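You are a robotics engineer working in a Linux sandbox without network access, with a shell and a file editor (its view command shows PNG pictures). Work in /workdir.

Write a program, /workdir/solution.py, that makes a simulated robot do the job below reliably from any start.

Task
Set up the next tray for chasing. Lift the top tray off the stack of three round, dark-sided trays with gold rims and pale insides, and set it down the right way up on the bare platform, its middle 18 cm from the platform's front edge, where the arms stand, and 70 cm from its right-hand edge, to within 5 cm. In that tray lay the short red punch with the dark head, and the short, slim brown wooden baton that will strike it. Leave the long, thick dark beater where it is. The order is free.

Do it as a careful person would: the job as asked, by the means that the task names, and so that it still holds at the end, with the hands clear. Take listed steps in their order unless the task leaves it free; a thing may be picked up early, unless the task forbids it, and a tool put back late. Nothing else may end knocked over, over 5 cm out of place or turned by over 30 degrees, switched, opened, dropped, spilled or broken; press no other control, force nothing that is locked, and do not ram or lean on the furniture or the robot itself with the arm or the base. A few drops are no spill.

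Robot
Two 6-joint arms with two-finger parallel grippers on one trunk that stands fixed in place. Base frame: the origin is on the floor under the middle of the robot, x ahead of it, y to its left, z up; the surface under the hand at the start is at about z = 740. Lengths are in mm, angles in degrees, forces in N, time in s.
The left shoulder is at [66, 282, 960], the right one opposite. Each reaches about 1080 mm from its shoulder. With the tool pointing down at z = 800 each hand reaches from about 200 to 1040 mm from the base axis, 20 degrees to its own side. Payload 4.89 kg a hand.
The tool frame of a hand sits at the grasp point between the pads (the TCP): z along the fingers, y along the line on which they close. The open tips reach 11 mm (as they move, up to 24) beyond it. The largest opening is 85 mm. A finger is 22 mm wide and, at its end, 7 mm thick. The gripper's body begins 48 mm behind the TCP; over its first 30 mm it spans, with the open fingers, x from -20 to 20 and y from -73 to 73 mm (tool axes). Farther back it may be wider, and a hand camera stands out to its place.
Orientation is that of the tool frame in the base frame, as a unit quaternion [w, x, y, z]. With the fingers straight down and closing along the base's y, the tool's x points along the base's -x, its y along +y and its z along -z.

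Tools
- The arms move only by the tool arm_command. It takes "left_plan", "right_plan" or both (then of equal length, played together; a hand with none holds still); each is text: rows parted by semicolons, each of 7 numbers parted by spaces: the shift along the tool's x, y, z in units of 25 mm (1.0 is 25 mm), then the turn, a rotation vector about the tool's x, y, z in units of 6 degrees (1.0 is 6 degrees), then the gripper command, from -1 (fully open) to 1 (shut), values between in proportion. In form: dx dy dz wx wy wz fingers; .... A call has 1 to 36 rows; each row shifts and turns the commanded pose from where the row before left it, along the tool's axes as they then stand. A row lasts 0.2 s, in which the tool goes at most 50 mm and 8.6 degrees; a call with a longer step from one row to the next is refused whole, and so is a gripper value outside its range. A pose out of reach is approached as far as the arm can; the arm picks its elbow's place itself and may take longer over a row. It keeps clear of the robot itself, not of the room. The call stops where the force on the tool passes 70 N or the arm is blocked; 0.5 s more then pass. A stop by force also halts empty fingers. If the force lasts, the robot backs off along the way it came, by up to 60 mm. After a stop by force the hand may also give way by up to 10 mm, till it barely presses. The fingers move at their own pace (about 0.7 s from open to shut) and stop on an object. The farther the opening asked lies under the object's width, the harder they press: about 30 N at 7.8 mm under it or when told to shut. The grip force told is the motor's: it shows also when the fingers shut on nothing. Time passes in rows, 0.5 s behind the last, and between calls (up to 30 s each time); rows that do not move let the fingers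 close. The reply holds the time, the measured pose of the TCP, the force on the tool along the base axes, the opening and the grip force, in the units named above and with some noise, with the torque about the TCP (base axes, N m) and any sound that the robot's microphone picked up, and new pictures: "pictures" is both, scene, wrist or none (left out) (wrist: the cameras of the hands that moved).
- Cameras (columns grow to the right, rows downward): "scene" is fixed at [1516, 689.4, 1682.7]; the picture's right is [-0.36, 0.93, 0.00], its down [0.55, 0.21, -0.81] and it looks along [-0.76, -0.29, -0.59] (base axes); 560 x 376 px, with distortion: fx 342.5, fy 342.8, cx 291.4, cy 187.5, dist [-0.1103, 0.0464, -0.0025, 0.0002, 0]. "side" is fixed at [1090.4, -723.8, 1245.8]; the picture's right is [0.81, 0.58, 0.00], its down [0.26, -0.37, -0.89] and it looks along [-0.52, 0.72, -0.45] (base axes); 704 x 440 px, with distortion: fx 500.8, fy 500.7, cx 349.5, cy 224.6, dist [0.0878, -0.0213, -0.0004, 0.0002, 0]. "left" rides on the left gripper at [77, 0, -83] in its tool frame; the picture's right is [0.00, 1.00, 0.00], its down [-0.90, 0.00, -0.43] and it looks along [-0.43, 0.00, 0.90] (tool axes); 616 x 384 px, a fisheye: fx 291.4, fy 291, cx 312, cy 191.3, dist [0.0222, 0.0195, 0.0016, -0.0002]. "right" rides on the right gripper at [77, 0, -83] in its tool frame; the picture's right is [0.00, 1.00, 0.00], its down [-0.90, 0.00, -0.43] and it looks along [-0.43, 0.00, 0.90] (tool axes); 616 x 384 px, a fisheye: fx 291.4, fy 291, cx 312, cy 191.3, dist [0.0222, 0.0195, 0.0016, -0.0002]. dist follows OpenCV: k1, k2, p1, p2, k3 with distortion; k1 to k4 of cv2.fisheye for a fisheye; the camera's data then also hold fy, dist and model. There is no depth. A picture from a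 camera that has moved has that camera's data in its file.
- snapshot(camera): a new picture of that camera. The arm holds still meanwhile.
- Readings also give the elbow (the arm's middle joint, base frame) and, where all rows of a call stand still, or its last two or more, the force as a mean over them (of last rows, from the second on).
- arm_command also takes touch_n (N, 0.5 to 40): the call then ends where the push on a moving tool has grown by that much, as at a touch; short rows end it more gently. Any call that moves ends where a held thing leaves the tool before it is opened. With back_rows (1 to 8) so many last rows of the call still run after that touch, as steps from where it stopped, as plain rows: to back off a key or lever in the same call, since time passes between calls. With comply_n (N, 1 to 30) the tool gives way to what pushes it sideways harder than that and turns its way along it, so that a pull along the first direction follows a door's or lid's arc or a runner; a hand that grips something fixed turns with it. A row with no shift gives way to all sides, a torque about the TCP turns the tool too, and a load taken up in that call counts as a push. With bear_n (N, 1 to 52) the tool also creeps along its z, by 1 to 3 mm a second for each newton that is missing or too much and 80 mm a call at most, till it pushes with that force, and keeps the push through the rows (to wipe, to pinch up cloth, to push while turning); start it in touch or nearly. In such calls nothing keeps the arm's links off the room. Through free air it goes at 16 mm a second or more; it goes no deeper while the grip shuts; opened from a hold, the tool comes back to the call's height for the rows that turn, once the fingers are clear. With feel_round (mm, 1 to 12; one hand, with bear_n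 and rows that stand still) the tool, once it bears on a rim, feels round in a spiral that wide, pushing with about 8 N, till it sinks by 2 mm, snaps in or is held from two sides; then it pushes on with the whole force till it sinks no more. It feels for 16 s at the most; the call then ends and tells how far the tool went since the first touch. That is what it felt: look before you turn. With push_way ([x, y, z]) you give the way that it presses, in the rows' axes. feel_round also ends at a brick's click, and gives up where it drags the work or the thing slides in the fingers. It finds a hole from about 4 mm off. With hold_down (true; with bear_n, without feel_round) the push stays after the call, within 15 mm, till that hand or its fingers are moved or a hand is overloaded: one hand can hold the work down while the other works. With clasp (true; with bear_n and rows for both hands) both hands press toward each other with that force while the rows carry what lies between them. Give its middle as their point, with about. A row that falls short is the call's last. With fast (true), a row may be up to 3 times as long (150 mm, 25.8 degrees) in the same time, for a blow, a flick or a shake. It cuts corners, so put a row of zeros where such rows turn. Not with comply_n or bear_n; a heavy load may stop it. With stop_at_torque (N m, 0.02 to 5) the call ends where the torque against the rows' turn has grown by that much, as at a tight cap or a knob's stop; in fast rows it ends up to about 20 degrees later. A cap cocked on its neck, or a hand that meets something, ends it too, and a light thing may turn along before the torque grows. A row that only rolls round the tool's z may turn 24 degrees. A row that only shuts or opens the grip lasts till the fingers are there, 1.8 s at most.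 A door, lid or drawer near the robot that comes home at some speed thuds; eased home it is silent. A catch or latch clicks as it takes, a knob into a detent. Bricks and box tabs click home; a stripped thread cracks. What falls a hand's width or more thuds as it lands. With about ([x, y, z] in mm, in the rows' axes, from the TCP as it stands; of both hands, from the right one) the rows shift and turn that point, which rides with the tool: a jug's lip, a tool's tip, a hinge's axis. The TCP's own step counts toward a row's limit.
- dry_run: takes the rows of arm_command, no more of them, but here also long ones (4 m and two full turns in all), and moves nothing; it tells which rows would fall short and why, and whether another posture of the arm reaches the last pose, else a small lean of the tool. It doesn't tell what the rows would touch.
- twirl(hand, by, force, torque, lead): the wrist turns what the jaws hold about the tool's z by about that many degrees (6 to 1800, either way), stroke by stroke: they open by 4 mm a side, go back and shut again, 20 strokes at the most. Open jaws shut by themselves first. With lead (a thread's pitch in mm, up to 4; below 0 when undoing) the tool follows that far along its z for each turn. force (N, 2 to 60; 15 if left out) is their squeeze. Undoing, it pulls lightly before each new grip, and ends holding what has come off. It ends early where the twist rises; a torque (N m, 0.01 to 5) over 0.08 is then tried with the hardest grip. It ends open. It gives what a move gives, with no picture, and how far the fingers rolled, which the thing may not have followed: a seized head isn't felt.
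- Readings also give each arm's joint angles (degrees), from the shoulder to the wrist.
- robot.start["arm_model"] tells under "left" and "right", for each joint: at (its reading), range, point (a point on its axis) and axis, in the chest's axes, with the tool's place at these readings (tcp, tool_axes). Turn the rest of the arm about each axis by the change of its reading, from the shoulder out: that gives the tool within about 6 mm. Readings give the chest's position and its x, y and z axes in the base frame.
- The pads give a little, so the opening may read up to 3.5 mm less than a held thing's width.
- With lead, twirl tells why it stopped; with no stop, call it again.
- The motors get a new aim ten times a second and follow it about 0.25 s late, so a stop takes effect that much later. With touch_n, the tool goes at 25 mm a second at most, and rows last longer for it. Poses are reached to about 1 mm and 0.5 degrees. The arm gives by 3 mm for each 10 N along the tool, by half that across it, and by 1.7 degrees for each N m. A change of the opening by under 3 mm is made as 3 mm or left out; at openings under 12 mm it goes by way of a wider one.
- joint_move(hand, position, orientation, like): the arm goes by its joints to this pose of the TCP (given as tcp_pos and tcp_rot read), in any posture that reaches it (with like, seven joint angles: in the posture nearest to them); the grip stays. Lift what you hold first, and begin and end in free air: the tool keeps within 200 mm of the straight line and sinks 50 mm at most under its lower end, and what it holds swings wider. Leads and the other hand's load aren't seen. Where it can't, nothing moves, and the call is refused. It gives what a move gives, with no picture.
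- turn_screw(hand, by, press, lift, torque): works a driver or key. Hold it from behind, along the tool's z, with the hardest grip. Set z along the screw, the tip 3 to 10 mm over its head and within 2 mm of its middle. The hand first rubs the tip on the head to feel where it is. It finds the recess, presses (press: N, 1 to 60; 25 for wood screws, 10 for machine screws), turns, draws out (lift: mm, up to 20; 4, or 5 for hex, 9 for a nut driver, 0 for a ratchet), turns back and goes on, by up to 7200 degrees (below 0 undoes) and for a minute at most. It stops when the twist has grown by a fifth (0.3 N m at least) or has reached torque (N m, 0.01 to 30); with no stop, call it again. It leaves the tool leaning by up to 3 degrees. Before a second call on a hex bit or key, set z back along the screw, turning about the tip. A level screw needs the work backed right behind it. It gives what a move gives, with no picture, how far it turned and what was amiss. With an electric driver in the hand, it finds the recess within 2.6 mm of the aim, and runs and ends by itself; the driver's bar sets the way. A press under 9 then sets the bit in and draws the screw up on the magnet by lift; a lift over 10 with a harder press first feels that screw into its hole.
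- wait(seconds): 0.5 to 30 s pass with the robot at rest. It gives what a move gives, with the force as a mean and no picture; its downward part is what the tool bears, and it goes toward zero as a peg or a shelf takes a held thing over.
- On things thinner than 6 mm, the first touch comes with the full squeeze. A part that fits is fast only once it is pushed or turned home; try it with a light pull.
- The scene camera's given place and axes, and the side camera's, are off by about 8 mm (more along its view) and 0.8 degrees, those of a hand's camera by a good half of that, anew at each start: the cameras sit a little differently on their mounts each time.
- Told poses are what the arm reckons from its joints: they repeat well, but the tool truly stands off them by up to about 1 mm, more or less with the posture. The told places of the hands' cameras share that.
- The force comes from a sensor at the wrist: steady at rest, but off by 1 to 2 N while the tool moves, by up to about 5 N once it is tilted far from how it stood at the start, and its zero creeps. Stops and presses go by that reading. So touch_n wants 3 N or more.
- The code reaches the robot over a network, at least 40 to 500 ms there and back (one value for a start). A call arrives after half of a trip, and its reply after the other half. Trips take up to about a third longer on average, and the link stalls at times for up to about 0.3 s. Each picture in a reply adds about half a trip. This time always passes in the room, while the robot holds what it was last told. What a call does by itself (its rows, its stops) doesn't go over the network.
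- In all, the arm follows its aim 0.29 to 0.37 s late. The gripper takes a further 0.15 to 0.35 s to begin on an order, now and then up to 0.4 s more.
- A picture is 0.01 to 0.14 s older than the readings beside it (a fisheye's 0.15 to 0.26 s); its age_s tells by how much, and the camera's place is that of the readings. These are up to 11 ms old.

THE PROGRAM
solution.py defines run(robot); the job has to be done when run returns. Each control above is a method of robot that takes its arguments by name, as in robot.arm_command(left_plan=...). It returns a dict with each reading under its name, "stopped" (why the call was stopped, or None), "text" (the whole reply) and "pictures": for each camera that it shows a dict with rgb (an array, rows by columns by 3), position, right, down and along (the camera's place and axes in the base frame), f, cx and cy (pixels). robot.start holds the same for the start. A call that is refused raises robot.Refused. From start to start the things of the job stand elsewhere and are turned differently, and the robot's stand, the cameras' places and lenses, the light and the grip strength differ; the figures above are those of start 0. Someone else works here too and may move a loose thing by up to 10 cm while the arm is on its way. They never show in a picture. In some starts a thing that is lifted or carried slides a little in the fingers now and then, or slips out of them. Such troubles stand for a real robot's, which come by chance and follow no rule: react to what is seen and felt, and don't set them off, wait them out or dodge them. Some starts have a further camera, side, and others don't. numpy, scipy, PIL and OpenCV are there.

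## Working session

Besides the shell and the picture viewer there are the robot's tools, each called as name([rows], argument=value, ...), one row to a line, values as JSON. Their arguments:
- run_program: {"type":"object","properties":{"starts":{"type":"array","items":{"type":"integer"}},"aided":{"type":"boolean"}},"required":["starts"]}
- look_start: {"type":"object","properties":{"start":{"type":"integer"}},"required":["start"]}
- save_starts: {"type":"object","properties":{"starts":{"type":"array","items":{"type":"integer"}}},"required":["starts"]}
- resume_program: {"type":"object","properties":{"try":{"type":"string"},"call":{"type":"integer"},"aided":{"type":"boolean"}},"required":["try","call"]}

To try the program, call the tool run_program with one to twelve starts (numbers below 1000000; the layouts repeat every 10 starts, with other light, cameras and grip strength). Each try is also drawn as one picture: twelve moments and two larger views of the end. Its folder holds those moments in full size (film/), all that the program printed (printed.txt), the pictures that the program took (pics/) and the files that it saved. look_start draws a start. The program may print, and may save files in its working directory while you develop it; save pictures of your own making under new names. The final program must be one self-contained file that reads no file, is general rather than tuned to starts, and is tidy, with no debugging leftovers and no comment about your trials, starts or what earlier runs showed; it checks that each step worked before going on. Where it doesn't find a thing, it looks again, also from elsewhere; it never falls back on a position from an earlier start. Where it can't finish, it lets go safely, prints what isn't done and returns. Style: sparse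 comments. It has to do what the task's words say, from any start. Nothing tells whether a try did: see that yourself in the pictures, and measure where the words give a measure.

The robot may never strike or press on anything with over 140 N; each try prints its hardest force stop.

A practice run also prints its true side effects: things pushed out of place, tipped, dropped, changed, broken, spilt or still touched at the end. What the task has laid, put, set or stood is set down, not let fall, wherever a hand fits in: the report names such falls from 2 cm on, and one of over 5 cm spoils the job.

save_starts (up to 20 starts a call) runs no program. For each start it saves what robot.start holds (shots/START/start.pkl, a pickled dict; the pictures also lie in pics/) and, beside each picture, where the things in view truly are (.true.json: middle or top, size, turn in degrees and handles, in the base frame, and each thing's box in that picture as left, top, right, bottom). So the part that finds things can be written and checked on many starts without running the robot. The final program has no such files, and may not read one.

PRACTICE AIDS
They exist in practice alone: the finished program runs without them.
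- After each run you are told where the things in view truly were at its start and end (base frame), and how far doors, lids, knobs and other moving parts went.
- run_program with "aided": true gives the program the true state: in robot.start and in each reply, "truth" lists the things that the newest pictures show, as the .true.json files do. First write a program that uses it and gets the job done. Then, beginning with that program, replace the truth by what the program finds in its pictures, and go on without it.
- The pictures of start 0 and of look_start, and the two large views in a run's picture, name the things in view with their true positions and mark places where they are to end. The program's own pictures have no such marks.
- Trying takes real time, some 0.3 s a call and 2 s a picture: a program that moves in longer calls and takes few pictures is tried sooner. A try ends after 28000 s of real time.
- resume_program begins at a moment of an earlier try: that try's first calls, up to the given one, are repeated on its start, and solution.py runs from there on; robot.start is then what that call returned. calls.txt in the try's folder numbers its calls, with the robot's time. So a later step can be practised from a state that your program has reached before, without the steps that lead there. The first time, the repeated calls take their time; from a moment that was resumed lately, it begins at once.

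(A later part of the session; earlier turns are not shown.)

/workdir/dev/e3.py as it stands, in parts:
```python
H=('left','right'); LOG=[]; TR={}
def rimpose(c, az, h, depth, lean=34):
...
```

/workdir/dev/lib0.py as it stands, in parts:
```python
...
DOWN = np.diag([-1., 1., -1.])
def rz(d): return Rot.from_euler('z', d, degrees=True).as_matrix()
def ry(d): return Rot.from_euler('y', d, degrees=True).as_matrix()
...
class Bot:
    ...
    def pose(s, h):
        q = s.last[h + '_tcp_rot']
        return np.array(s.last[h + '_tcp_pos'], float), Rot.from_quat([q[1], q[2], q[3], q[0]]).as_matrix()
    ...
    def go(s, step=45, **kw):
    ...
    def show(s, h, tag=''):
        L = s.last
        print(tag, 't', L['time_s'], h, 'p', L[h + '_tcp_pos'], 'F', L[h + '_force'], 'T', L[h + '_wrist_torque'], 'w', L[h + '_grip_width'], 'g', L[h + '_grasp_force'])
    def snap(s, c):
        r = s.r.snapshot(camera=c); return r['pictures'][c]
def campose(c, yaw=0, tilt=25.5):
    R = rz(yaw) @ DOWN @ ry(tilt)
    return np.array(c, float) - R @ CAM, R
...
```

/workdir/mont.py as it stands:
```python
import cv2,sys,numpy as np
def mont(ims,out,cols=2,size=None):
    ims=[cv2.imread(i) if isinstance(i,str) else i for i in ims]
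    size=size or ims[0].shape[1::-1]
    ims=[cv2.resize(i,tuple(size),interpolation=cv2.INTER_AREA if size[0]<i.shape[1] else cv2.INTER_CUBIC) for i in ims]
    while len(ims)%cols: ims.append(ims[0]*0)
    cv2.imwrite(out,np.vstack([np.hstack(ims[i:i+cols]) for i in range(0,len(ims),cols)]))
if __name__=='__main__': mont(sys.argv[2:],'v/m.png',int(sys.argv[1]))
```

```bash
cd /workdir; for s in 3 4; do echo == $s; grep -v "^{" runs/004_start$s/printed.txt | cut -c1-330 | head -26; done
```

```text
== 3
tray [ 796. -345.  825.] [ 796. -345.  825.]
shut t 33.3 left p [757.7, -206.1, 833.9] F [-6.3, -1.3, 0.4] T [0.37, -0.67, -0.23] w 3.6 g 29.6
shut t 33.3 right p [833.7, -484.8, 834.9] F [3.3, -1.7, 0.1] T [0.14, 0.43, -0.5] w 3.6 g 29.0
carry t 35.8 left p [757.9, -205.8, 881.4] F [-6.9, -0.8, -2.4] T [0.37, -0.68, -0.31] w 3.6 g 28.5
carry t 35.8 right p [833.2, -485.0, 880.9] F [4.2, -2.4, -2.4] T [0.16, 0.37, -0.62] w 3.6 g 29.3
carry t 41.0 left p [407.7, 51.6, 883.6] F [-6.2, -3.3, -2.8] T [0.43, -0.54, -0.32] w 3.6 g 29.3
carry t 41.0 right p [483.2, -227.7, 878.1] F [4.1, -0.1, -1.6] T [0.19, 0.36, -0.63] w 3.6 g 29.0
carry t 43.5 left p [412.4, 59.2, 812.4] F [-5.9, -3.2, -2.2] T [0.45, -0.55, -0.34] w 3.6 g 29.2
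carry t 43.5 right p [488.5, -219.9, 806.9] F [3.8, -0.1, -1.6] T [0.23, 0.37, -0.61] w 3.6 g 29.1
carry t 45.3 left p [411.6, 60.1, 803.0] F [-6.8, -2.3, 0.4] T [0.42, -0.58, -0.3] w 3.6 g 28.5
carry t 45.3 right p [488.3, -219.1, 800.2] F [-0.5, 0.1, 9.3] T [0.23, 0.43, -0.56] w 3.2 g 29.2
tray [450. -79. 791.]
shut t 72.5 left p [313.9, 334.5, 789.5] F [-0.2, -0.4, 0.2] T [0.07, -0.03, 0.02] w 0.0 g 25.4
up t 74.5 left p [313.6, 333.9, 850.2] F [0.2, -0.1, -0.2] T [0.01, 0.02, -0.01] w 0.0 g 25.1
over t 80.2 left p [448.9, -55.2, 849.5] F [0.3, 0.7, -0.8] T [-0.11, 0.05, 0.01] w 0.0 g 25.2
STOP stopped in row 19 (left hand): the force on the tool changed by as much as was asked; the commanded pose now lies on the row's line, as far along as the tool got
down t 87.6 left p [449.9, -54.2, 780.9] F [0.4, 0.1, 0.1] T [0.0, 0.03, 0.02] w 0.0 g 22.6
shut t 113.0 right p [766.3, -71.9, 766.0] F [0.4, 0.0, 0.1] T [-0.01, 0.06, -0.01] w 9.7 g 32.7
up t 115.5 right p [765.8, -72.3, 850.6] F [-0.2, 0.1, -0.8] T [0.01, -0.02, 0.0] w 9.7 g 32.4
over t 120.3 right p [450.4, -123.9, 849.4] F [0.8, 0.0, -0.6] T [0.01, 0.11, 0.0] w 9.7 g 31.9
STOP stopped in row 19 (right hand): the force on the tool changed by as much as was asked; the commanded pose now lies on the row's line, as far along as the tool got
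down t 127.5 right p [450.2, -123.6, 782.8] F [0.4, -0.2, 0.8] T [0.06, 0.0, 0.02] w 9.7 g 32.5
== 4
tray [ 746. -244.  825.] [ 746. -244.  825.]
shut t 34.6 left p [708.8, -105.1, 834.5] F [-0.3, 0.6, 0.5] T [-0.04, -0.05, -0.25] w 3.2 g 24.9
shut t 34.6 right p [783.6, -383.0, 834.1] F [-0.3, -0.1, 0.0] T [-0.02, -0.13, -0.2] w 2.7 g 25.2
carry t 37.1 left p [708.1, -105.2, 883.1] F [-0.9, 0.6, -2.6] T [0.0, -0.08, -0.31] w 3.2 g 24.7
carry t 37.1 right p [783.4, -383.0, 883.0] F [-0.5, -0.3, -2.0] T [-0.08, -0.11, -0.17] w 2.7 g 24.8
carry t 42.4 left p [361.1, 157.8, 882.0] F [1.0, -0.1, -1.1] T [-0.02, 0.21, -0.12] w 2.7 g 24.1
carry t 42.4 right p [437.9, -119.8, 881.9] F [-1.7, 0.8, -2.2] T [0.01, -0.3, -0.15] w 2.7 g 24.6
carry t 44.9 left p [361.7, 160.7, 810.7] F [0.7, -1.1, -1.2] T [0.05, 0.15, -0.13] w 2.7 g 24.8
carry t 44.9 right p [438.0, -117.3, 809.8] F [-1.5, 1.3, -1.9] T [0.04, -0.23, -0.15] w 2.7 g 24.5
carry t 47.0 left p [362.3, 159.7, 799.9] F [0.3, -2.8, -0.6] T [-0.02, 0.07, -0.08] w 2.7 g 24.6
carry t 47.0 right p [437.9, -118.3, 800.2] F [-2.3, 3.3, 1.5] T [0.05, -0.24, -0.17] w 2.7 g 24.8
tray [392.  20. 791.]
shut t 74.4 left p [289.8, 319.0, 823.3] F [0.0, 0.1, 0.3] T [0.01, 0.01, 0.0] w 0.0 g 23.4
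up t 75.9 left p [289.5, 318.8, 849.7] F [-0.4, -0.4, -0.7] T [0.08, -0.06, -0.02] w 0.0 g 22.8
over t 81.6 left p [394.5, 45.7, 849.0] F [-0.4, -0.5, 0.0] T [0.08, -0.04, 0.0] w 0.0 g 23.1
STOP stopped in row 19 (left hand): the force on the tool changed by as much as was asked; the commanded pose now lies on the row's line, as far along as the tool got
down t 90.1 left p [391.8, 45.1, 781.0] F [-0.6, -0.1, 0.5] T [0.03, -0.14, -0.01] w 0.0 g 18.9
shut t 115.3 right p [715.9, 28.1, 766.1] F [0.4, -0.7, 0.0] T [0.09, 0.05, 0.02] w 9.7 g 29.2
up t 117.6 right p [716.0, 28.2, 849.6] F [0.0, 0.4, -0.4] T [-0.06, 0.01, 0.0] w 9.7 g 28.9
over t 122.8 right p [392.1, -24.2, 848.9] F [0.5, 0.0, -0.7] T [0.01, 0.08, 0.0] w 9.7 g 29.1
STOP stopped in row 18 (right hand): the force on the tool changed by as much as was asked; the commanded pose now lies on the row's line, as far along as the tool got
down t 129.9 right p [392.4, -25.2, 782.8] F [0.4, -0.4, 0.6] T [0.05, -0.01, 0.02] w 9.7 g 28.9
```

View /workdir/runs/004_start4/film.png

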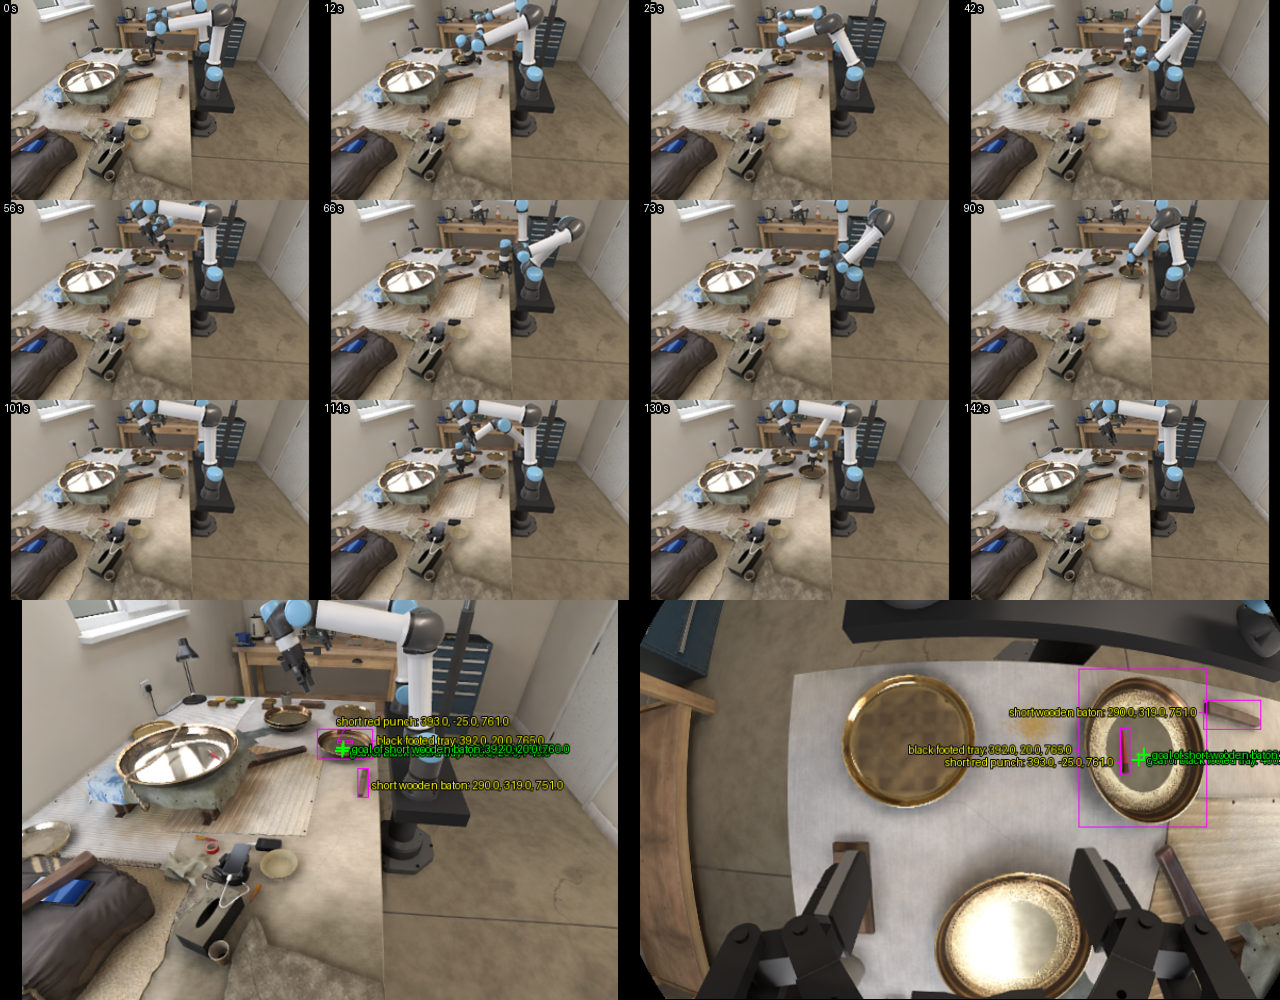

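```bash
cd /workdir; cat > dev/e4.py <<'E'
def run(robot):
    b = Bot(robot)
    b.go(right=[(*campose([480, -450, 1280]), 85)], left=[(*campose([480, 560, 1280]), 85)])
    def dry(h,p,R):
        rows=b.rows(h,[(np.array(p)+[0,0,150],R,60),(p,R,60)],1,n=1)
        return robot.dry_run(**{h+'_plan':'; '.join(' '.join('%.4f' % v for v in row) for row in rows)})
    r=dry('left',[290,319,765],rz(85)@DOWN); print({k:v for k,v in r.items() if k not in('truth','pictures')})
    r=dry('left',[450,319,765],rz(85)@DOWN); print({k:v for k,v in r.items() if k not in('truth','pictures')})
    for p in ([290,319,765],[325,469,765],[250,420,765]):
        for h,yaw,lean in (('left',0,0),('left',-85,0),('left',85,10),('left',85,20),('left',85,30),('right',0,0),('right',85,0)):
            print(p,h,yaw,lean,dry(h,p,ry(lean)@rz(yaw)@DOWN)['text'].replace('\n',' | ')[:330])
    r=b.go(left=[([290,319,900],rz(85)@DOWN,60),([290,319,770],None,60)]); print(r['text'][-400:]); b.show('left')
    r=b.go(left=[(b.pose('left')[0]+[0,0,50],None,60)]); b.show('left')
E
cat dev/lib0.py dev/e4.py > solution.py
```

```text
(no output)
```

run_program(starts=[4], aided=true)

```text
start 4: the program ran to its end; ended at 14 s after 26 calls; force stops 0; side effects: none; picture: runs/005_start4/film.png
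truly, at the start (base frame, mm): black footed tray middle [746.0, -244.0, 799.0], turned 0.0 degrees; platform front strip top [353.0, 485.0, 740.0], turned -90.0 degrees; short red punch middle [716.0, 28.0, 744.0], turned 66.0 degrees; short wooden baton middle [290.0, 319.0, 751.0], turned -95.0 degrees; black footed tray middle [747.0, -242.0, 782.0], turned -45.0 degrees; black footed tray middle [748.0, -240.0, 765.0], turned -90.0 degrees; dark wooden beater middle [726.0, 161.0, 766.0], turned 35.0 degrees; oilstone middle [650.0, -540.0, 757.0], turned 0.0 degrees; red graver middle [893.0, 438.0, 915.0], turned 53.0 degrees; tarnished brass plate middle [375.0, -430.0, 751.0], turned -90.0 degrees; punch tin middle [830.0, -570.0, 775.0], turned -90.0 degrees
truly, at the end (base frame, mm): black footed tray middle [746.0, -244.0, 799.0], turned 0.0 degrees; platform front strip top [353.0, 485.0, 740.0], turned -90.0 degrees; short red punch middle [716.0, 28.0, 744.0], turned 66.0 degrees; short wooden baton middle [290.0, 319.0, 751.0], turned -95.0 degrees; tarnished brass plate middle [375.0, -430.0, 751.0], turned -90.0 degrees; oilstone middle [650.0, -540.0, 757.0], turned 0.0 degrees
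 by 18.0 mm and 0.0 degrees; no clear posture reaches the last pose from here; it does with the tool turned by [-1.0, 15.0, 0.0] degrees about the base axes)
[325, 469, 765] left 85 10 every row is in reach
[325, 469, 765] left 85 20 every row is in reach
[325, 469, 765] left 85 30 every row is in reach
[325, 469, 765] right 0 0 right hand would fall short: row 1, 2 (row 1: joint 3 at its end (1 is at the shoulder); short by 30.0 mm and 1.0 degrees; another posture of the arm reaches the last pose)
[325, 469, 765] right 85 0 right hand would fall short: row 1, 2 (row 1: joint 3 at its end (1 is at the shoulder); short by 33.0 mm and 3.0 degrees; another posture of the arm reaches the last pose)
[250, 420, 765] left 0 0 left hand would fall short: row 1, 2 (row 1: the arm would meet the robot's body; short by 6.0 mm and 0.0 degrees; another posture of the arm reaches the last pose)
[250, 420, 765] left -85 0 left hand would fall short: row 1, 2 (row 1: the arm would meet the robot's body; short by 10.0 mm and 2.0 degrees; another posture of the arm reaches the last pose)
[250, 420, 765] left 85 10 left hand would fall short: row 2 (row 2: the arm would meet the robot's body; short by 67.0 mm and 0.0 degrees; another posture of the arm reaches the last pose)
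[250, 420, 765] left 85 20 every row is in reach
[250, 420, 765] left 85 30 every row is in reach
[250, 420, 765] right 0 0 right hand would fall short: row 1, 2 (row 1: the arm would meet the other arm; short by 141.0 mm and 4.0 degrees; no clear posture reaches the last pose from here; it does with the tool turned by [21.0, 21.0, 0.0] degrees about the base axes)
[250, 420, 765] right 85 0 right hand would fall short: row 1, 2 (row 1: the arm would meet the other arm; short by 75.0 mm and 7.0 degrees; no clear posture reaches the last pose from here; it does with the tool turned by [23.0, 19.0, 0.0] degrees about the base axes)
5, 0.0]
right_force: [0.6, -0.2, -0.3]
right_wrist_torque: [0.03, 0.13, 0.0]
right_grip_width: 85.3
right_grasp_force: 0.1
right_joint angles: [-16.9, 8.6, 0.0, 73.8, 57.8, 97.2, -15.2]
right_elbow: [123.0, -432.1, 1380.1]
left joints allow a turn about the tool's z of: [250.0, -100.0]
chest position: [-0.1, -0.1, 960.0]
chest axes: [[1.0, 0.0, -0.0002], [0.0, 1.0, -0.0001], [0.0002, 0.0001, 1.0]]
 t 12.5 left p [288.8, 321.3, 824.0] F [-0.6, -0.1, 0.6] T [0.04, -0.08, 0.0] w 60.5 g 0.1
 t 13.8 left p [287.9, 321.4, 874.2] F [-1.0, -0.7, -0.1] T [0.1, -0.13, -0.01] w 60.5 g 0.1
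```

```bash
cd /workdir; head -18 runs/005_start4/printed.txt
```

```text
{'stopped': None, 'text': "left hand would fall short: row 2 (row 2: the arm would meet the robot's body; short by 59.0 mm and 0.0 degrees; no clear posture reaches the last pose from here; it does with the tool turned by [-1.0, -15.0, 0.0] degrees about the base axes)", 'left hand would fall short': "row 2 (row 2: the arm would meet the robot's body; short by 59.0 mm and 0.0 degrees; no clear posture reaches the last pose from here; it does with the tool turned by [-1.0, -15.0, 0.0] degrees about the base axes)"}
{'stopped': None, 'text': 'every row is in reach', 'every row is in reach': ''}
[290, 319, 765] left 0 0 left hand would fall short: row 2 (row 2: the arm would meet the robot's body; short by 59.0 mm and 0.0 degrees; no clear posture reaches the last pose from here; it does with the tool turned by [-15.0, 0.0, 0.0] degrees about the base axes)
[290, 319, 765] left -85 0 left hand would fall short: row 2 (row 2: the arm would meet the robot's body; short by 59.0 mm and 0.0 degrees; no clear posture reaches the last pose from here; it does with the tool turned by [-1.0, 15.0, 0.0] degrees about the base axes)
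[290, 319, 765] left 85 10 every row is in reach
[290, 319, 765] left 85 20 every row is in reach
[290, 319, 765] left 85 30 every row is in reach
[290, 319, 765] right 0 0 right hand would fall short: row 1, 2 (row 1: the arm would meet the other arm; short by 51.0 mm and 2.0 degrees; another posture of the arm reaches the last pose)
[290, 319, 765] right 85 0 every row is in reach
[325, 469, 765] left 0 0 left hand would fall short: row 2 (row 2: the arm would meet the robot's body; short by 18.0 mm and 0.0 degrees; no clear posture reaches the last pose from here; it does with the tool turned by [-15.0, 0.0, 0.0] degrees about the base axes)
[325, 469, 765] left -85 0 left hand would fall short: row 2 (row 2: the arm would meet the robot's body; short by 18.0 mm and 0.0 degrees; no clear posture reaches the last pose from here; it does with the tool turned by [-1.0, 15.0, 0.0] degrees about the base axes)
[325, 469, 765] left 85 10 every row is in reach
[325, 469, 765] left 85 20 every row is in reach
[325, 469, 765] left 85 30 every row is in reach
[325, 469, 765] right 0 0 right hand would fall short: row 1, 2 (row 1: joint 3 at its end (1 is at the shoulder); short by 30.0 mm and 1.0 degrees; another posture of the arm reaches the last pose)
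[325, 469, 765] right 85 0 right hand would fall short: row 1, 2 (row 1: joint 3 at its end (1 is at the shoulder); short by 33.0 mm and 3.0 degrees; another posture of the arm reaches the last pose)
[250, 420, 765] left 0 0 left hand would fall short: row 1, 2 (row 1: the arm would meet the robot's body; short by 6.0 mm and 0.0 degrees; another posture of the arm reaches the last pose)
[250, 420, 765] left -85 0 left hand would fall short: row 1, 2 (row 1: the arm would meet the robot's body; short by 10.0 mm and 2.0 degrees; another posture of the arm reaches the last pose)
```

```bash
cd /workdir; python3 -c "
import pickle,cv2,numpy as np
from mont import mont
L=pickle.load(open('runs/004_start2/log.pkl','rb'))
ims=[]
for tag,P,T in L[1:]:
    if tag in('survey2','pregrasp','stack','placed'): continue
    for c,p in P.items():
        im=np.ascontiguousarray(p['rgb'][...,::-1]); cv2.putText(im,tag+' '+c,(30,30),0,1,(0,255,0),2); ims.append(im)
mont(ims,'v/m.png',4,(462,288))
"
```

```text
(no output)
```

View /workdir/v/m.png

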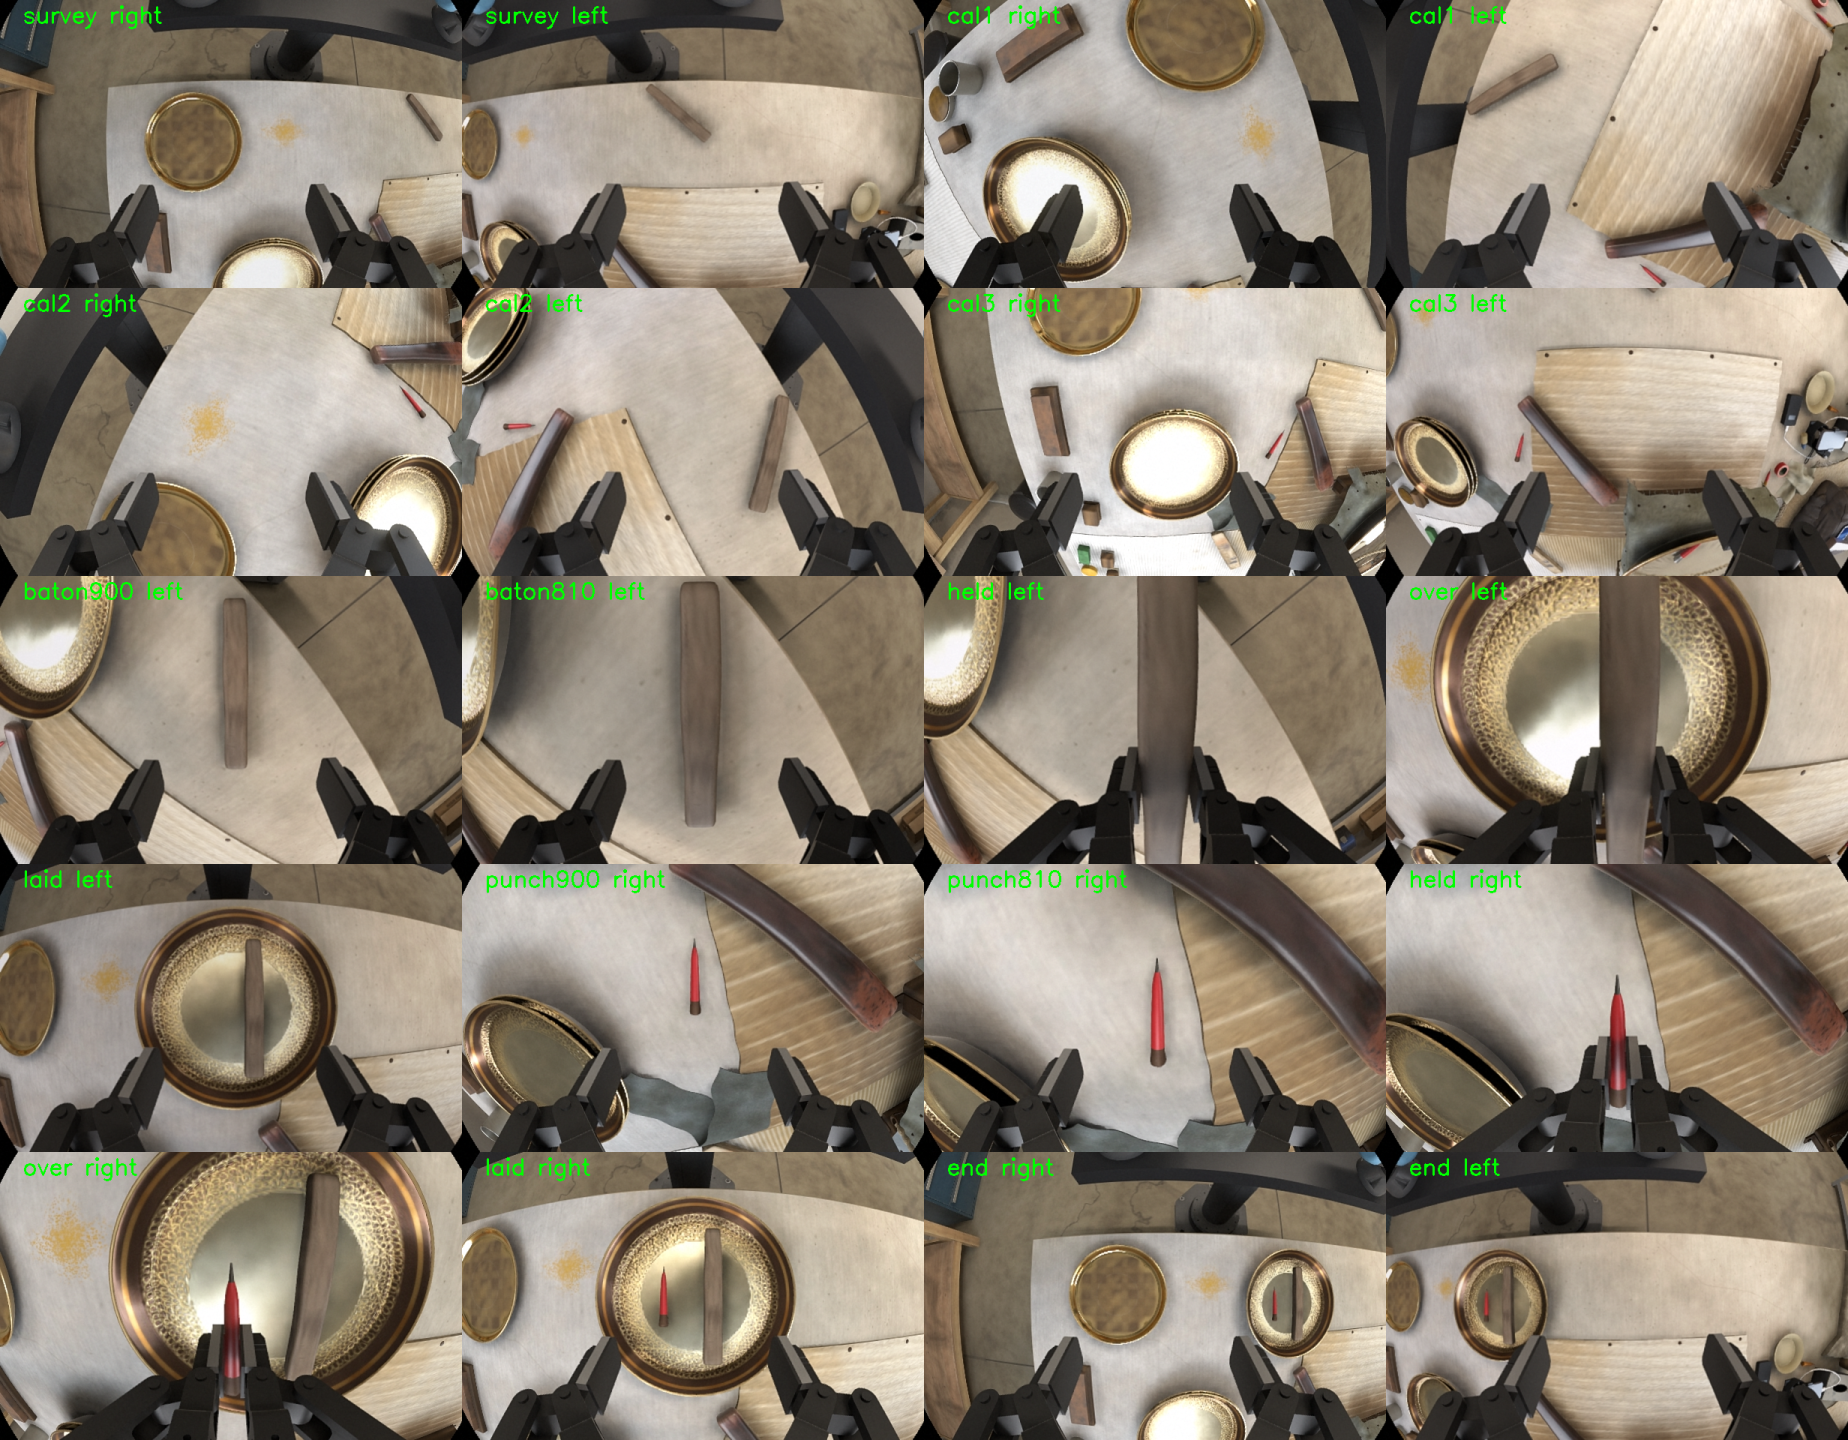

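```bash
cd /workdir; python3 - <<'E'
s=open('dev/e3.py').read()
s=s.replace("rz(yaw)@DOWN","ry(12*(p[0]<345))@rz(yaw)@DOWN")
s=s.replace("H=('left','right');","_f=open('out.txt','w')\ndef print(*a): _f.write(' '.join(map(str,a))+'\\n'); _f.flush()\nH=('left','right');")
open('dev/e3b.py','w').write(s)
E
cat dev/lib0.py dev/e3b.py > solution.py
```

```text
(no output)
```

run_program(starts=[10,11,13,14,15,16,17,18,19,22], aided=true)

```text
start 10: the program ran to its end; ended at 125 s after 64 calls; force stops 0; side effects: none; picture: runs/006_start10/film.png
truly, at the start (base frame, mm): black footed tray middle [796.0, -195.0, 799.0], turned 0.0 degrees; platform front strip top [403.0, 535.0, 740.0], turned -90.0 degrees; short red punch middle [766.0, 78.0, 744.0], turned 66.0 degrees; short wooden baton middle [341.0, 359.0, 751.0], turned -18.0 degrees; tarnished brass plate middle [425.0, -380.0, 751.0], turned -90.0 degrees; black footed tray middle [797.0, -192.0, 782.0], turned -45.0 degrees; black footed tray middle [798.0, -190.0, 765.0], turned -90.0 degrees
truly, at the end (base frame, mm): black footed tray middle [448.0, 70.0, 765.0], turned 2.0 degrees; platform front strip top [403.0, 535.0, 740.0], turned -90.0 degrees; short red punch middle [448.0, 25.0, 761.0], turned 91.0 degrees; short wooden baton middle [453.0, 96.0, 768.0], turned 0.0 degrees; tarnished brass plate middle [425.0, -380.0, 751.0], turned -90.0 degrees

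start 11: the program ran to its end; ended at 135 s after 64 calls; force stops 0; side effects: none; picture: runs/006_start11/film.png
truly, at the start (base frame, mm): black footed tray middle [796.0, -245.0, 799.0], turned 0.0 degrees; platform front strip top [403.0, 485.0, 740.0], turned -90.0 degrees; short red punch middle [766.0, 28.0, 744.0], turned 66.0 degrees; short wooden baton middle [333.0, 463.0, 751.0], turned 121.0 degrees; black footed tray middle [797.0, -242.0, 782.0], turned -45.0 degrees; black footed tray middle [798.0, -240.0, 765.0], turned -90.0 degrees; tarnished brass plate middle [425.0, -430.0, 751.0], turned -90.0 degrees
truly, at the end (base frame, mm): black footed tray middle [454.0, 21.0, 765.0], turned 2.0 degrees; platform front strip top [403.0, 485.0, 740.0], turned -90.0 degrees; short red punch middle [454.0, -24.0, 761.0], turned 90.0 degrees; short wooden baton middle [457.0, 46.0, 768.0], turned 180.0 degrees; tarnished brass plate middle [425.0, -430.0, 751.0], turned -90.0 degrees

start 13: the program ran to its end; ended at 130 s after 64 calls; force stops 0; side effects: none; picture: runs/006_start13/film.png
truly, at the start (base frame, mm): black footed tray middle [796.0, -345.0, 799.0], turned 0.0 degrees; platform front strip top [403.0, 385.0, 740.0], turned -90.0 degrees; short red punch middle [766.0, -72.0, 744.0], turned 66.0 degrees; short wooden baton middle [314.0, 334.0, 751.0], turned -78.0 degrees; dark wooden beater middle [776.0, 61.0, 766.0], turned 35.0 degrees; tarnished brass plate middle [425.0, -530.0, 751.0], turned -90.0 degrees
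truly, at the end (base frame, mm): black footed tray middle [442.0, -84.0, 765.0], turned 3.0 degrees; platform front strip top [403.0, 385.0, 740.0], turned -90.0 degrees; short red punch middle [445.0, -128.0, 761.0], turned 90.0 degrees; short wooden baton middle [444.0, -59.0, 768.0], turned 0.0 degrees

start 14: the program ran to its end; ended at 129 s after 64 calls; force stops 0; side effects: none; picture: runs/006_start14/film.png
truly, at the start (base frame, mm): black footed tray middle [746.0, -244.0, 799.0], turned 0.0 degrees; platform front strip top [353.0, 485.0, 740.0], turned -90.0 degrees; short red punch middle [716.0, 28.0, 744.0], turned 66.0 degrees; short wooden baton middle [290.0, 319.0, 751.0], turned -95.0 degrees; black footed tray middle [747.0, -242.0, 782.0], turned -45.0 degrees; oilstone middle [650.0, -540.0, 757.0], turned 0.0 degrees; black footed tray middle [748.0, -240.0, 765.0], turned -90.0 degrees; punch tin middle [830.0, -570.0, 775.0], turned -90.0 degrees; tarnished brass plate middle [375.0, -430.0, 751.0], turned -90.0 degrees; brown felt block middle [940.0, -480.0, 760.0], turned -5.0 degrees; dark wooden beater middle [726.0, 161.0, 766.0], turned 35.0 degrees
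truly, at the end (base frame, mm): black footed tray middle [402.0, 22.0, 765.0], turned 2.0 degrees; platform front strip top [353.0, 485.0, 740.0], turned -90.0 degrees; short red punch middle [402.0, -24.0, 761.0], turned 90.0 degrees; short wooden baton middle [402.0, 47.0, 768.0], turned 180.0 degrees

start 15: the program ran to its end; ended at 127 s after 64 calls; force stops 0; side effects: none; picture: runs/006_start15/film.png
truly, at the start (base frame, mm): black footed tray middle [746.0, -194.0, 799.0], turned 0.0 degrees; platform front strip top [353.0, 535.0, 740.0], turned -90.0 degrees; short red punch middle [716.0, 78.0, 744.0], turned 66.0 degrees; short wooden baton middle [388.0, 338.0, 751.0], turned 134.0 degrees; dark wooden beater middle [726.0, 211.0, 766.0], turned 35.0 degrees; black footed tray middle [747.0, -192.0, 782.0], turned -45.0 degrees; tarnished brass plate middle [375.0, -380.0, 751.0], turned -90.0 degrees; black footed tray middle [748.0, -190.0, 765.0], turned -90.0 degrees; red graver middle [893.0, 488.0, 915.0], turned 53.0 degrees; oilstone middle [650.0, -490.0, 757.0], turned 0.0 degrees
truly, at the end (base frame, mm): black footed tray middle [395.0, 68.0, 765.0], turned 3.0 degrees; platform front strip top [353.0, 535.0, 740.0], turned -90.0 degrees; short red punch middle [398.0, 24.0, 761.0], turned 90.0 degrees; short wooden baton middle [394.0, 93.0, 768.0], turned 180.0 degrees

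start 16: the program ran to its end; ended at 126 s after 64 calls; force stops 0; side effects: none; picture: runs/006_start16/film.png
truly, at the start (base frame, mm): black footed tray middle [746.0, -244.0, 799.0], turned 0.0 degrees; platform front strip top [353.0, 485.0, 740.0], turned -90.0 degrees; short red punch middle [716.0, 28.0, 744.0], turned 66.0 degrees; short wooden baton middle [409.0, 317.0, 751.0], turned -100.0 degrees; black footed tray middle [747.0, -242.0, 782.0], turned -45.0 degrees; black footed tray middle [748.0, -240.0, 765.0], turned -90.0 degrees; dark wooden beater middle [726.0, 161.0, 766.0], turned 35.0 degrees; tarnished brass plate middle [375.0, -430.0, 751.0], turned -90.0 degrees
truly, at the end (base frame, mm): black footed tray middle [397.0, 21.0, 765.0], turned 2.0 degrees; platform front strip top [353.0, 485.0, 740.0], turned -90.0 degrees; short red punch middle [397.0, -23.0, 761.0], turned 90.0 degrees; short wooden baton middle [398.0, 45.0, 768.0], turned 180.0 degrees

start 17: the program ran to its end; ended at 146 s after 64 calls; force stops 0; side effects: none; picture: runs/006_start17/film.png
truly, at the start (base frame, mm): black footed tray middle [846.0, -245.0, 799.0], turned 0.0 degrees; platform front strip top [453.0, 485.0, 740.0], turned -90.0 degrees; short red punch middle [816.0, 28.0, 744.0], turned 66.0 degrees; short wooden baton middle [471.0, 381.0, 751.0], turned 129.0 degrees; tarnished brass plate middle [475.0, -430.0, 751.0], turned -90.0 degrees; black footed tray middle [847.0, -242.0, 782.0], turned -45.0 degrees; black footed tray middle [848.0, -240.0, 765.0], turned -90.0 degrees; oilstone middle [750.0, -540.0, 757.0], turned 0.0 degrees
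truly, at the end (base frame, mm): black footed tray middle [498.0, 19.0, 765.0], turned 1.0 degrees; platform front strip top [453.0, 485.0, 740.0], turned -90.0 degrees; short red punch middle [499.0, -26.0, 761.0], turned 90.0 degrees; short wooden baton middle [498.0, 44.0, 768.0], turned 180.0 degrees; tarnished brass plate middle [475.0, -430.0, 751.0], turned -90.0 degrees

start 18: the program ran to its end; ended at 130 s after 64 calls; force stops 0; side effects: none; picture: runs/006_start18/film.png
truly, at the start (base frame, mm): black footed tray middle [746.0, -194.0, 799.0], turned 0.0 degrees; platform front strip top [353.0, 535.0, 740.0], turned -90.0 degrees; short red punch middle [716.0, 78.0, 744.0], turned 66.0 degrees; short wooden baton middle [408.0, 361.0, 751.0], turned 92.0 degrees; black footed tray middle [747.0, -192.0, 782.0], turned -45.0 degrees; black footed tray middle [748.0, -190.0, 765.0], turned -90.0 degrees; dark wooden beater middle [726.0, 211.0, 766.0], turned 35.0 degrees; red graver middle [893.0, 488.0, 915.0], turned 53.0 degrees; tarnished brass plate middle [375.0, -380.0, 751.0], turned -90.0 degrees; oilstone middle [650.0, -490.0, 757.0], turned 0.0 degrees
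truly, at the end (base frame, mm): black footed tray middle [397.0, 71.0, 765.0], turned 3.0 degrees; platform front strip top [353.0, 535.0, 740.0], turned -90.0 degrees; short red punch middle [401.0, 26.0, 761.0], turned 90.0 degrees; short wooden baton middle [398.0, 95.0, 768.0], turned -180.0 degrees; tarnished brass plate middle [375.0, -380.0, 751.0], turned -90.0 degrees

start 19: the program ran to its end; ended at 132 s after 64 calls; force stops 0; side effects: none; picture: runs/006_start19/film.png
truly, at the start (base frame, mm): black footed tray middle [746.0, -244.0, 799.0], turned 0.0 degrees; platform front strip top [353.0, 485.0, 740.0], turned -90.0 degrees; short red punch middle [716.0, 28.0, 744.0], turned 66.0 degrees; short wooden baton middle [325.0, 469.0, 751.0], turned 51.0 degrees; black footed tray middle [747.0, -242.0, 782.0], turned -45.0 degrees; black footed tray middle [748.0, -240.0, 765.0], turned -90.0 degrees; oilstone middle [650.0, -540.0, 757.0], turned 0.0 degrees; dark wooden beater middle [726.0, 161.0, 766.0], turned 35.0 degrees; punch tin middle [830.0, -570.0, 775.0], turned -90.0 degrees; red graver middle [893.0, 438.0, 915.0], turned 53.0 degrees; brown felt block middle [940.0, -480.0, 760.0], turned -5.0 degrees
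truly, at the end (base frame, mm): black footed tray middle [400.0, 22.0, 765.0], turned 1.0 degrees; platform front strip top [353.0, 485.0, 740.0], turned -90.0 degrees; short red punch middle [400.0, -23.0, 761.0], turned 90.0 degrees; short wooden baton middle [402.0, 47.0, 768.0], turned 1.0 degrees

start 22: the program ran to its end; ended at 123 s after 64 calls; force stops 0; side effects: none; picture: runs/006_start22/film.png
truly, at the start (base frame, mm): black footed tray middle [846.0, -245.0, 799.0], turned 0.0 degrees; platform front strip top [453.0, 485.0, 740.0], turned -90.0 degrees; short red punch middle [816.0, 28.0, 744.0], turned 66.0 degrees; short wooden baton middle [401.0, 281.0, 751.0], turned 48.0 degrees; black footed tray middle [847.0, -242.0, 782.0], turned -45.0 degrees; tarnished brass plate middle [475.0, -430.0, 751.0], turned -90.0 degrees; black footed tray middle [848.0, -240.0, 765.0], turned -90.0 degrees; oilstone middle [750.0, -540.0, 757.0], turned 0.0 degrees
truly, at the end (base frame, mm): black footed tray middle [499.0, 21.0, 765.0], turned 1.0 degrees; platform front strip top [453.0, 485.0, 740.0], turned -90.0 degrees; short red punch middle [498.0, -24.0, 761.0], turned 91.0 degrees; short wooden baton middle [499.0, 46.0, 768.0], turned 0.0 degrees; tarnished brass plate middle [475.0, -430.0, 751.0], turned -90.0 degrees
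```

```bash
cd /workdir; for d in runs/006*; do echo $d $(grep -E "^(shut|carry|up|over|down)" $d/out.txt | sed -E 's/.* w ([0-9.]+) g.*/\1/' | tr '\n' ' ') $(grep STOP $d/out.txt | grep -vc "changed by"); done; grep -E "^(shut|carry)" runs/006_start13/out.txt | head -10; grep -h "^{" runs/006*/out.txt | grep -E "8[0-9][0-9].0\], 'size" | sed -E "s/.*name': '([a-z ]+)'.*, ([0-9.]+)\], 'size.*tilt': ([0-9]+).*/\1 \2 \3/" | sort | uniq -c
```

```text
runs/006_start10 3.5 3.5 3.5 3.5 3.3 3.3 3.3 3.5 3.3 3.5 26.4 26.4 26.4 26.4 9.7 9.7 9.7 9.7 0
runs/006_start11 3.5 3.5 3.5 3.5 3.5 3.5 3.2 3.5 3.2 3.5 28.0 27.2 27.2 26.4 9.6 9.6 9.6 9.6 0
runs/006_start13 3.1 3.1 3.1 3.1 3.1 3.1 3.1 3.1 3.1 3.1 28.3 28.3 26.9 26.9 9.4 9.4 9.4 9.4 0
runs/006_start14 3.2 3.2 3.7 3.2 3.2 3.2 3.2 3.2 3.2 3.2 28.3 28.3 28.1 26.9 9.7 9.7 9.7 9.7 0
runs/006_start15 3.2 3.2 3.2 3.2 3.2 2.9 3.2 2.9 2.9 2.9 26.8 26.8 26.4 26.4 9.7 9.7 9.7 9.7 0
runs/006_start16 3.1 3.1 3.1 3.1 3.1 3.1 3.1 3.1 3.1 3.1 26.4 26.4 26.4 26.4 9.6 9.6 9.6 9.6 0
runs/006_start17 3.5 3.3 3.5 3.3 3.5 3.3 3.3 3.3 3.3 3.3 26.8 26.8 26.8 26.8 9.7 9.7 9.7 9.7 0
runs/006_start18 3.6 3.6 3.6 3.6 3.2 3.2 3.2 3.2 3.2 3.2 26.8 26.8 26.8 26.8 9.6 9.6 9.2 9.2 0
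runs/006_start19 3.5 3.2 3.5 3.5 4.1 3.5 3.5 3.5 3.5 3.5 28.1 28.1 28.1 26.7 9.7 9.7 9.7 9.7 0
runs/006_start22 3.2 3.2 3.6 3.2 3.6 3.2 3.6 3.2 3.2 3.2 26.8 26.8 26.8 26.8 9.6 9.6 9.6 9.6 0
shut t 30.6 left p [758.7, -204.5, 835.1] F [0.6, 0.8, 2.8] T [-0.03, -0.15, -0.42] w 3.1 g 16.3
shut t 30.6 right p [834.5, -484.9, 835.0] F [0.8, 0.3, 2.1] T [0.17, 0.16, -0.34] w 3.1 g 16.5
carry t 33.0 left p [759.0, -204.3, 881.1] F [-0.1, -1.6, -2.7] T [-0.14, -0.12, -0.49] w 3.1 g 16.8
carry t 33.0 right p [834.6, -484.6, 881.9] F [0.5, 2.2, -2.9] T [0.05, 0.12, -0.39] w 3.1 g 17.1
carry t 38.1 left p [409.9, 57.9, 883.8] F [-1.0, 2.3, -1.8] T [0.04, 0.08, -0.42] w 3.1 g 17.2
carry t 38.1 right p [484.2, -225.2, 881.2] F [1.3, -3.1, -3.0] T [0.08, -0.09, -0.4] w 3.1 g 17.0
carry t 40.5 left p [412.5, 61.5, 810.6] F [-0.2, 1.4, -1.5] T [0.0, 0.07, -0.35] w 3.1 g 16.5
carry t 40.5 right p [487.4, -221.3, 808.6] F [-0.2, -1.8, -2.7] T [0.07, -0.15, -0.41] w 3.1 g 17.0
carry t 42.2 left p [412.8, 61.4, 804.8] F [-0.1, 0.4, 7.1] T [-0.1, -0.12, -0.27] w 3.1 g 17.0
carry t 42.2 right p [487.6, -221.7, 800.8] F [-0.3, -0.8, 2.9] T [0.06, -0.11, -0.35] w 3.1 g 16.6
      3 short red punch 827.0 87
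      1 short red punch 828.0 87
      6 short red punch 828.0 88
      6 short red punch 829.0 88
      1 short red punch 829.0 89
      1 short red punch 829.0 91
      1 short red punch 830.0 88
      1 short red punch 831.0 88
      1 short wooden baton 830.0 6
      1 short wooden baton 831.0 0
      2 short wooden baton 832.0 0
      1 short wooden baton 832.0 1
      1 short wooden baton 832.0 11
      1 short wooden baton 832.0 7
      2 short wooden baton 833.0 3
      1 short wooden baton 833.0 8
      4 short wooden baton 835.0 0
      1 short wooden baton 835.0 1
      1 short wooden baton 835.0 11
      3 short wooden baton 836.0 0
      1 short wooden baton 836.0 1
```

```bash
cd /workdir; cat > dev/a_head.py <<'E'
"""Move the top tray of the stack to its place and lay the punch and the baton in it."""
import itertools
import math
from dataclasses import dataclass

import cv2
import numpy as np
from scipy import ndimage, optimize, signal
from scipy.spatial.transform import Rotation

HANDS = ("left", "right")
SIDE = {"left": 1, "right": -1}
UP = np.array([0.0, 0.0, 1.0])
DOWN = np.diag([-1.0, 1.0, -1.0])
OPEN = 85.0
TIP = 24.0
CAMERA_IN_TOOL = np.array([77.0, 0.0, -83.0])
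CAMERA_SLANT = 25.5
ROUGH_SURFACE_Z = 740.0

FROM_FRONT, FROM_RIGHT = 180.0, 700.0
TRAY_RADIUS, TRAY_FLOOR_RADIUS = 141.5, 116.0
TRAY_HEIGHT, TRAY_DEPTH, TRAY_STEP = 51.0, 34.0, 17.0
WALL_SLOPE = 34.0


def turn(axis, degrees):
    return Rotation.from_euler(axis, degrees, degrees=True).as_matrix()


def heading(degrees):
    angle = np.radians(degrees)
    return np.stack([np.cos(angle), np.sin(angle)], -1)


def at(xy, z):
    xy = np.asarray(xy, float)[..., :2]
    return np.concatenate([xy, np.full(xy.shape[:-1] + (1,), z)], -1)


def apart(a, b):
    return float(np.linalg.norm(np.asarray(a)[:2] - np.asarray(b)[:2]))


def fold(degrees):
    return (degrees + 90) % 180 - 90


def blur(image, sigma):
    return cv2.GaussianBlur(image, (0, 0), sigma)


E
cat > dev/b_view.py <<'E'
class View:
    """A hand camera's picture, with the geometry to sample it at points in the room."""

    def __init__(self, picture, opening, mount):
        self.picture, self.opening = picture, opening
        told = np.column_stack([picture[k] for k in ("right", "down", "along")])
        self.axes = told @ Rotation.from_rotvec(mount[3:], degrees=True).as_matrix()
        self.eye = picture["position"] + told @ mount[:3]
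        self.focal = np.array([picture["f"], picture["fy"]])
        self.centre = np.array([picture["cx"], picture["cy"]])
        self.rgb = np.asarray(picture["rgb"], np.float32)
        self.clear = self.clear_of_fingers(told)

    def bend(self, angle):
        return angle * np.polyval([*self.picture["dist"][3::-1], 1], angle ** 2)

    def pixels(self, points):
        local = (points - self.eye) @ self.axes
        off_axis = np.linalg.norm(local[..., :2], axis=-1, keepdims=True) + 1e-9
        angle = np.minimum(np.arctan2(off_axis, local[..., 2:]), 2.0)
        return self.centre + self.focal * local[..., :2] * self.bend(angle) / off_axis

    def rays(self, pixels):
        flat = (pixels - self.centre) / self.focal
        bent = np.linalg.norm(flat, axis=-1, keepdims=True) + 1e-9
        table = np.linspace(0, 1.6, 800)
        angle = np.interp(bent, self.bend(table), table)
        return np.concatenate([flat / bent * np.sin(angle), np.cos(angle)], -1) @ self.axes.T

    def clear_of_fingers(self, told):
        rows, columns = np.indices(self.rgb.shape[:2])
        clear = np.uint8(np.hypot(columns - self.centre[0], rows - self.centre[1]) < 1.13 * self.focal[0])
        tool = told @ turn("z", -90) @ turn("y", CAMERA_SLANT)
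        gap = self.opening / 2
        tip = TIP - 13 * (self.opening / OPEN) ** 3
        outlines = ([(gap - 3, tip + 4), (gap + 12, tip + 4), (gap + 20, tip - 45), (gap - 3, tip - 45)],
                    [(gap - 3, tip - 36), (gap + 36, tip - 36), (75, -70), (0, -70)])
        for side, outline in itertools.product((-1, 1), outlines):
            corners = np.array([(x, side * y, z) for y, z in outline for x in (-15, 15 if z > -5 else 24)])
            spots = self.pixels(self.picture["position"] + (corners - CAMERA_IN_TOOL) @ tool.T)
            cv2.fillConvexPoly(clear, cv2.convexHull(np.int32(spots)), 0)
        clear[-20:] = 0
        return clear

    def sample(self, points):
        """Colours at a grid of points, and whether the camera sees them."""
        spots = np.float32(self.pixels(points))
        colours = cv2.remap(self.rgb, spots, None, cv2.INTER_LINEAR, borderMode=cv2.BORDER_REPLICATE)
        return colours, cv2.remap(self.clear, spots, None, cv2.INTER_NEAREST) > 0


class Plan:
    """A view redrawn from straight above at height z; rows run along x, columns along y."""

    def __init__(self, view, middle, reach, z, cell):
        self.corner, self.cell = np.asarray(middle[:2]) - reach, cell
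        self.xy = self.place(np.moveaxis(np.indices([int(2 * reach / cell) + 1] * 2), 0, -1))
        self.rgb, self.seen = view.sample(at(self.xy, z))
        self.light = np.log(self.rgb.mean(-1) + 10)

    def place(self, index):
        return self.corner + np.asarray(index) * self.cell


E
cat > data.py <<'E'
import pickle,glob,numpy as np,cv2,sys,time
from mont import mont
def load(*parts):
    g={'__name__':'data'}
    exec(''.join(open(f).read() for p in parts for f in sorted(glob.glob(f'dev/{p}_*.py'))),g); return g
RUNS=sorted(glob.glob('runs/00[46]_*'))
def log(r): return pickle.load(open(r+'/log.pkl','rb'))
def bgr(a): return np.ascontiguousarray(np.clip(a,0,255).astype(np.uint8)[...,::-1])
OPENING={'pregrasp':26,'held':18,'over':18}
np.set_printoptions(precision=1,suppress=True,linewidth=200)
E
python3 - <<'E'
from data import *
globals().update(load('a','b'))
L=log(RUNS[3]); ims=[]
for h in HANDS:
  for tag,P,T in L[1:5]:
    v=View(P[h],85,np.zeros(6)); p=Plan(v,[560,SIDE[h]*280],330,740,1.5)
    d=blur(p.light,1.2)-blur(p.light,8); d=d/np.sqrt(blur(d*d,8)+1e-5)
    ims.append(bgr(np.dstack([128+50*d*p.seen]*3)))
for tag,P,T in L:
    if tag in('pregrasp','over'):
        for h in P:
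            v=View(P[h],26 if tag!='over' or h=='left' else 10,np.zeros(6)); ims.append(bgr(v.rgb+np.array([0,70,0])*(1-v.clear[...,None])))
mont(ims,'v/m.png',4,(400,400))
E
```

```text
(no output)
```

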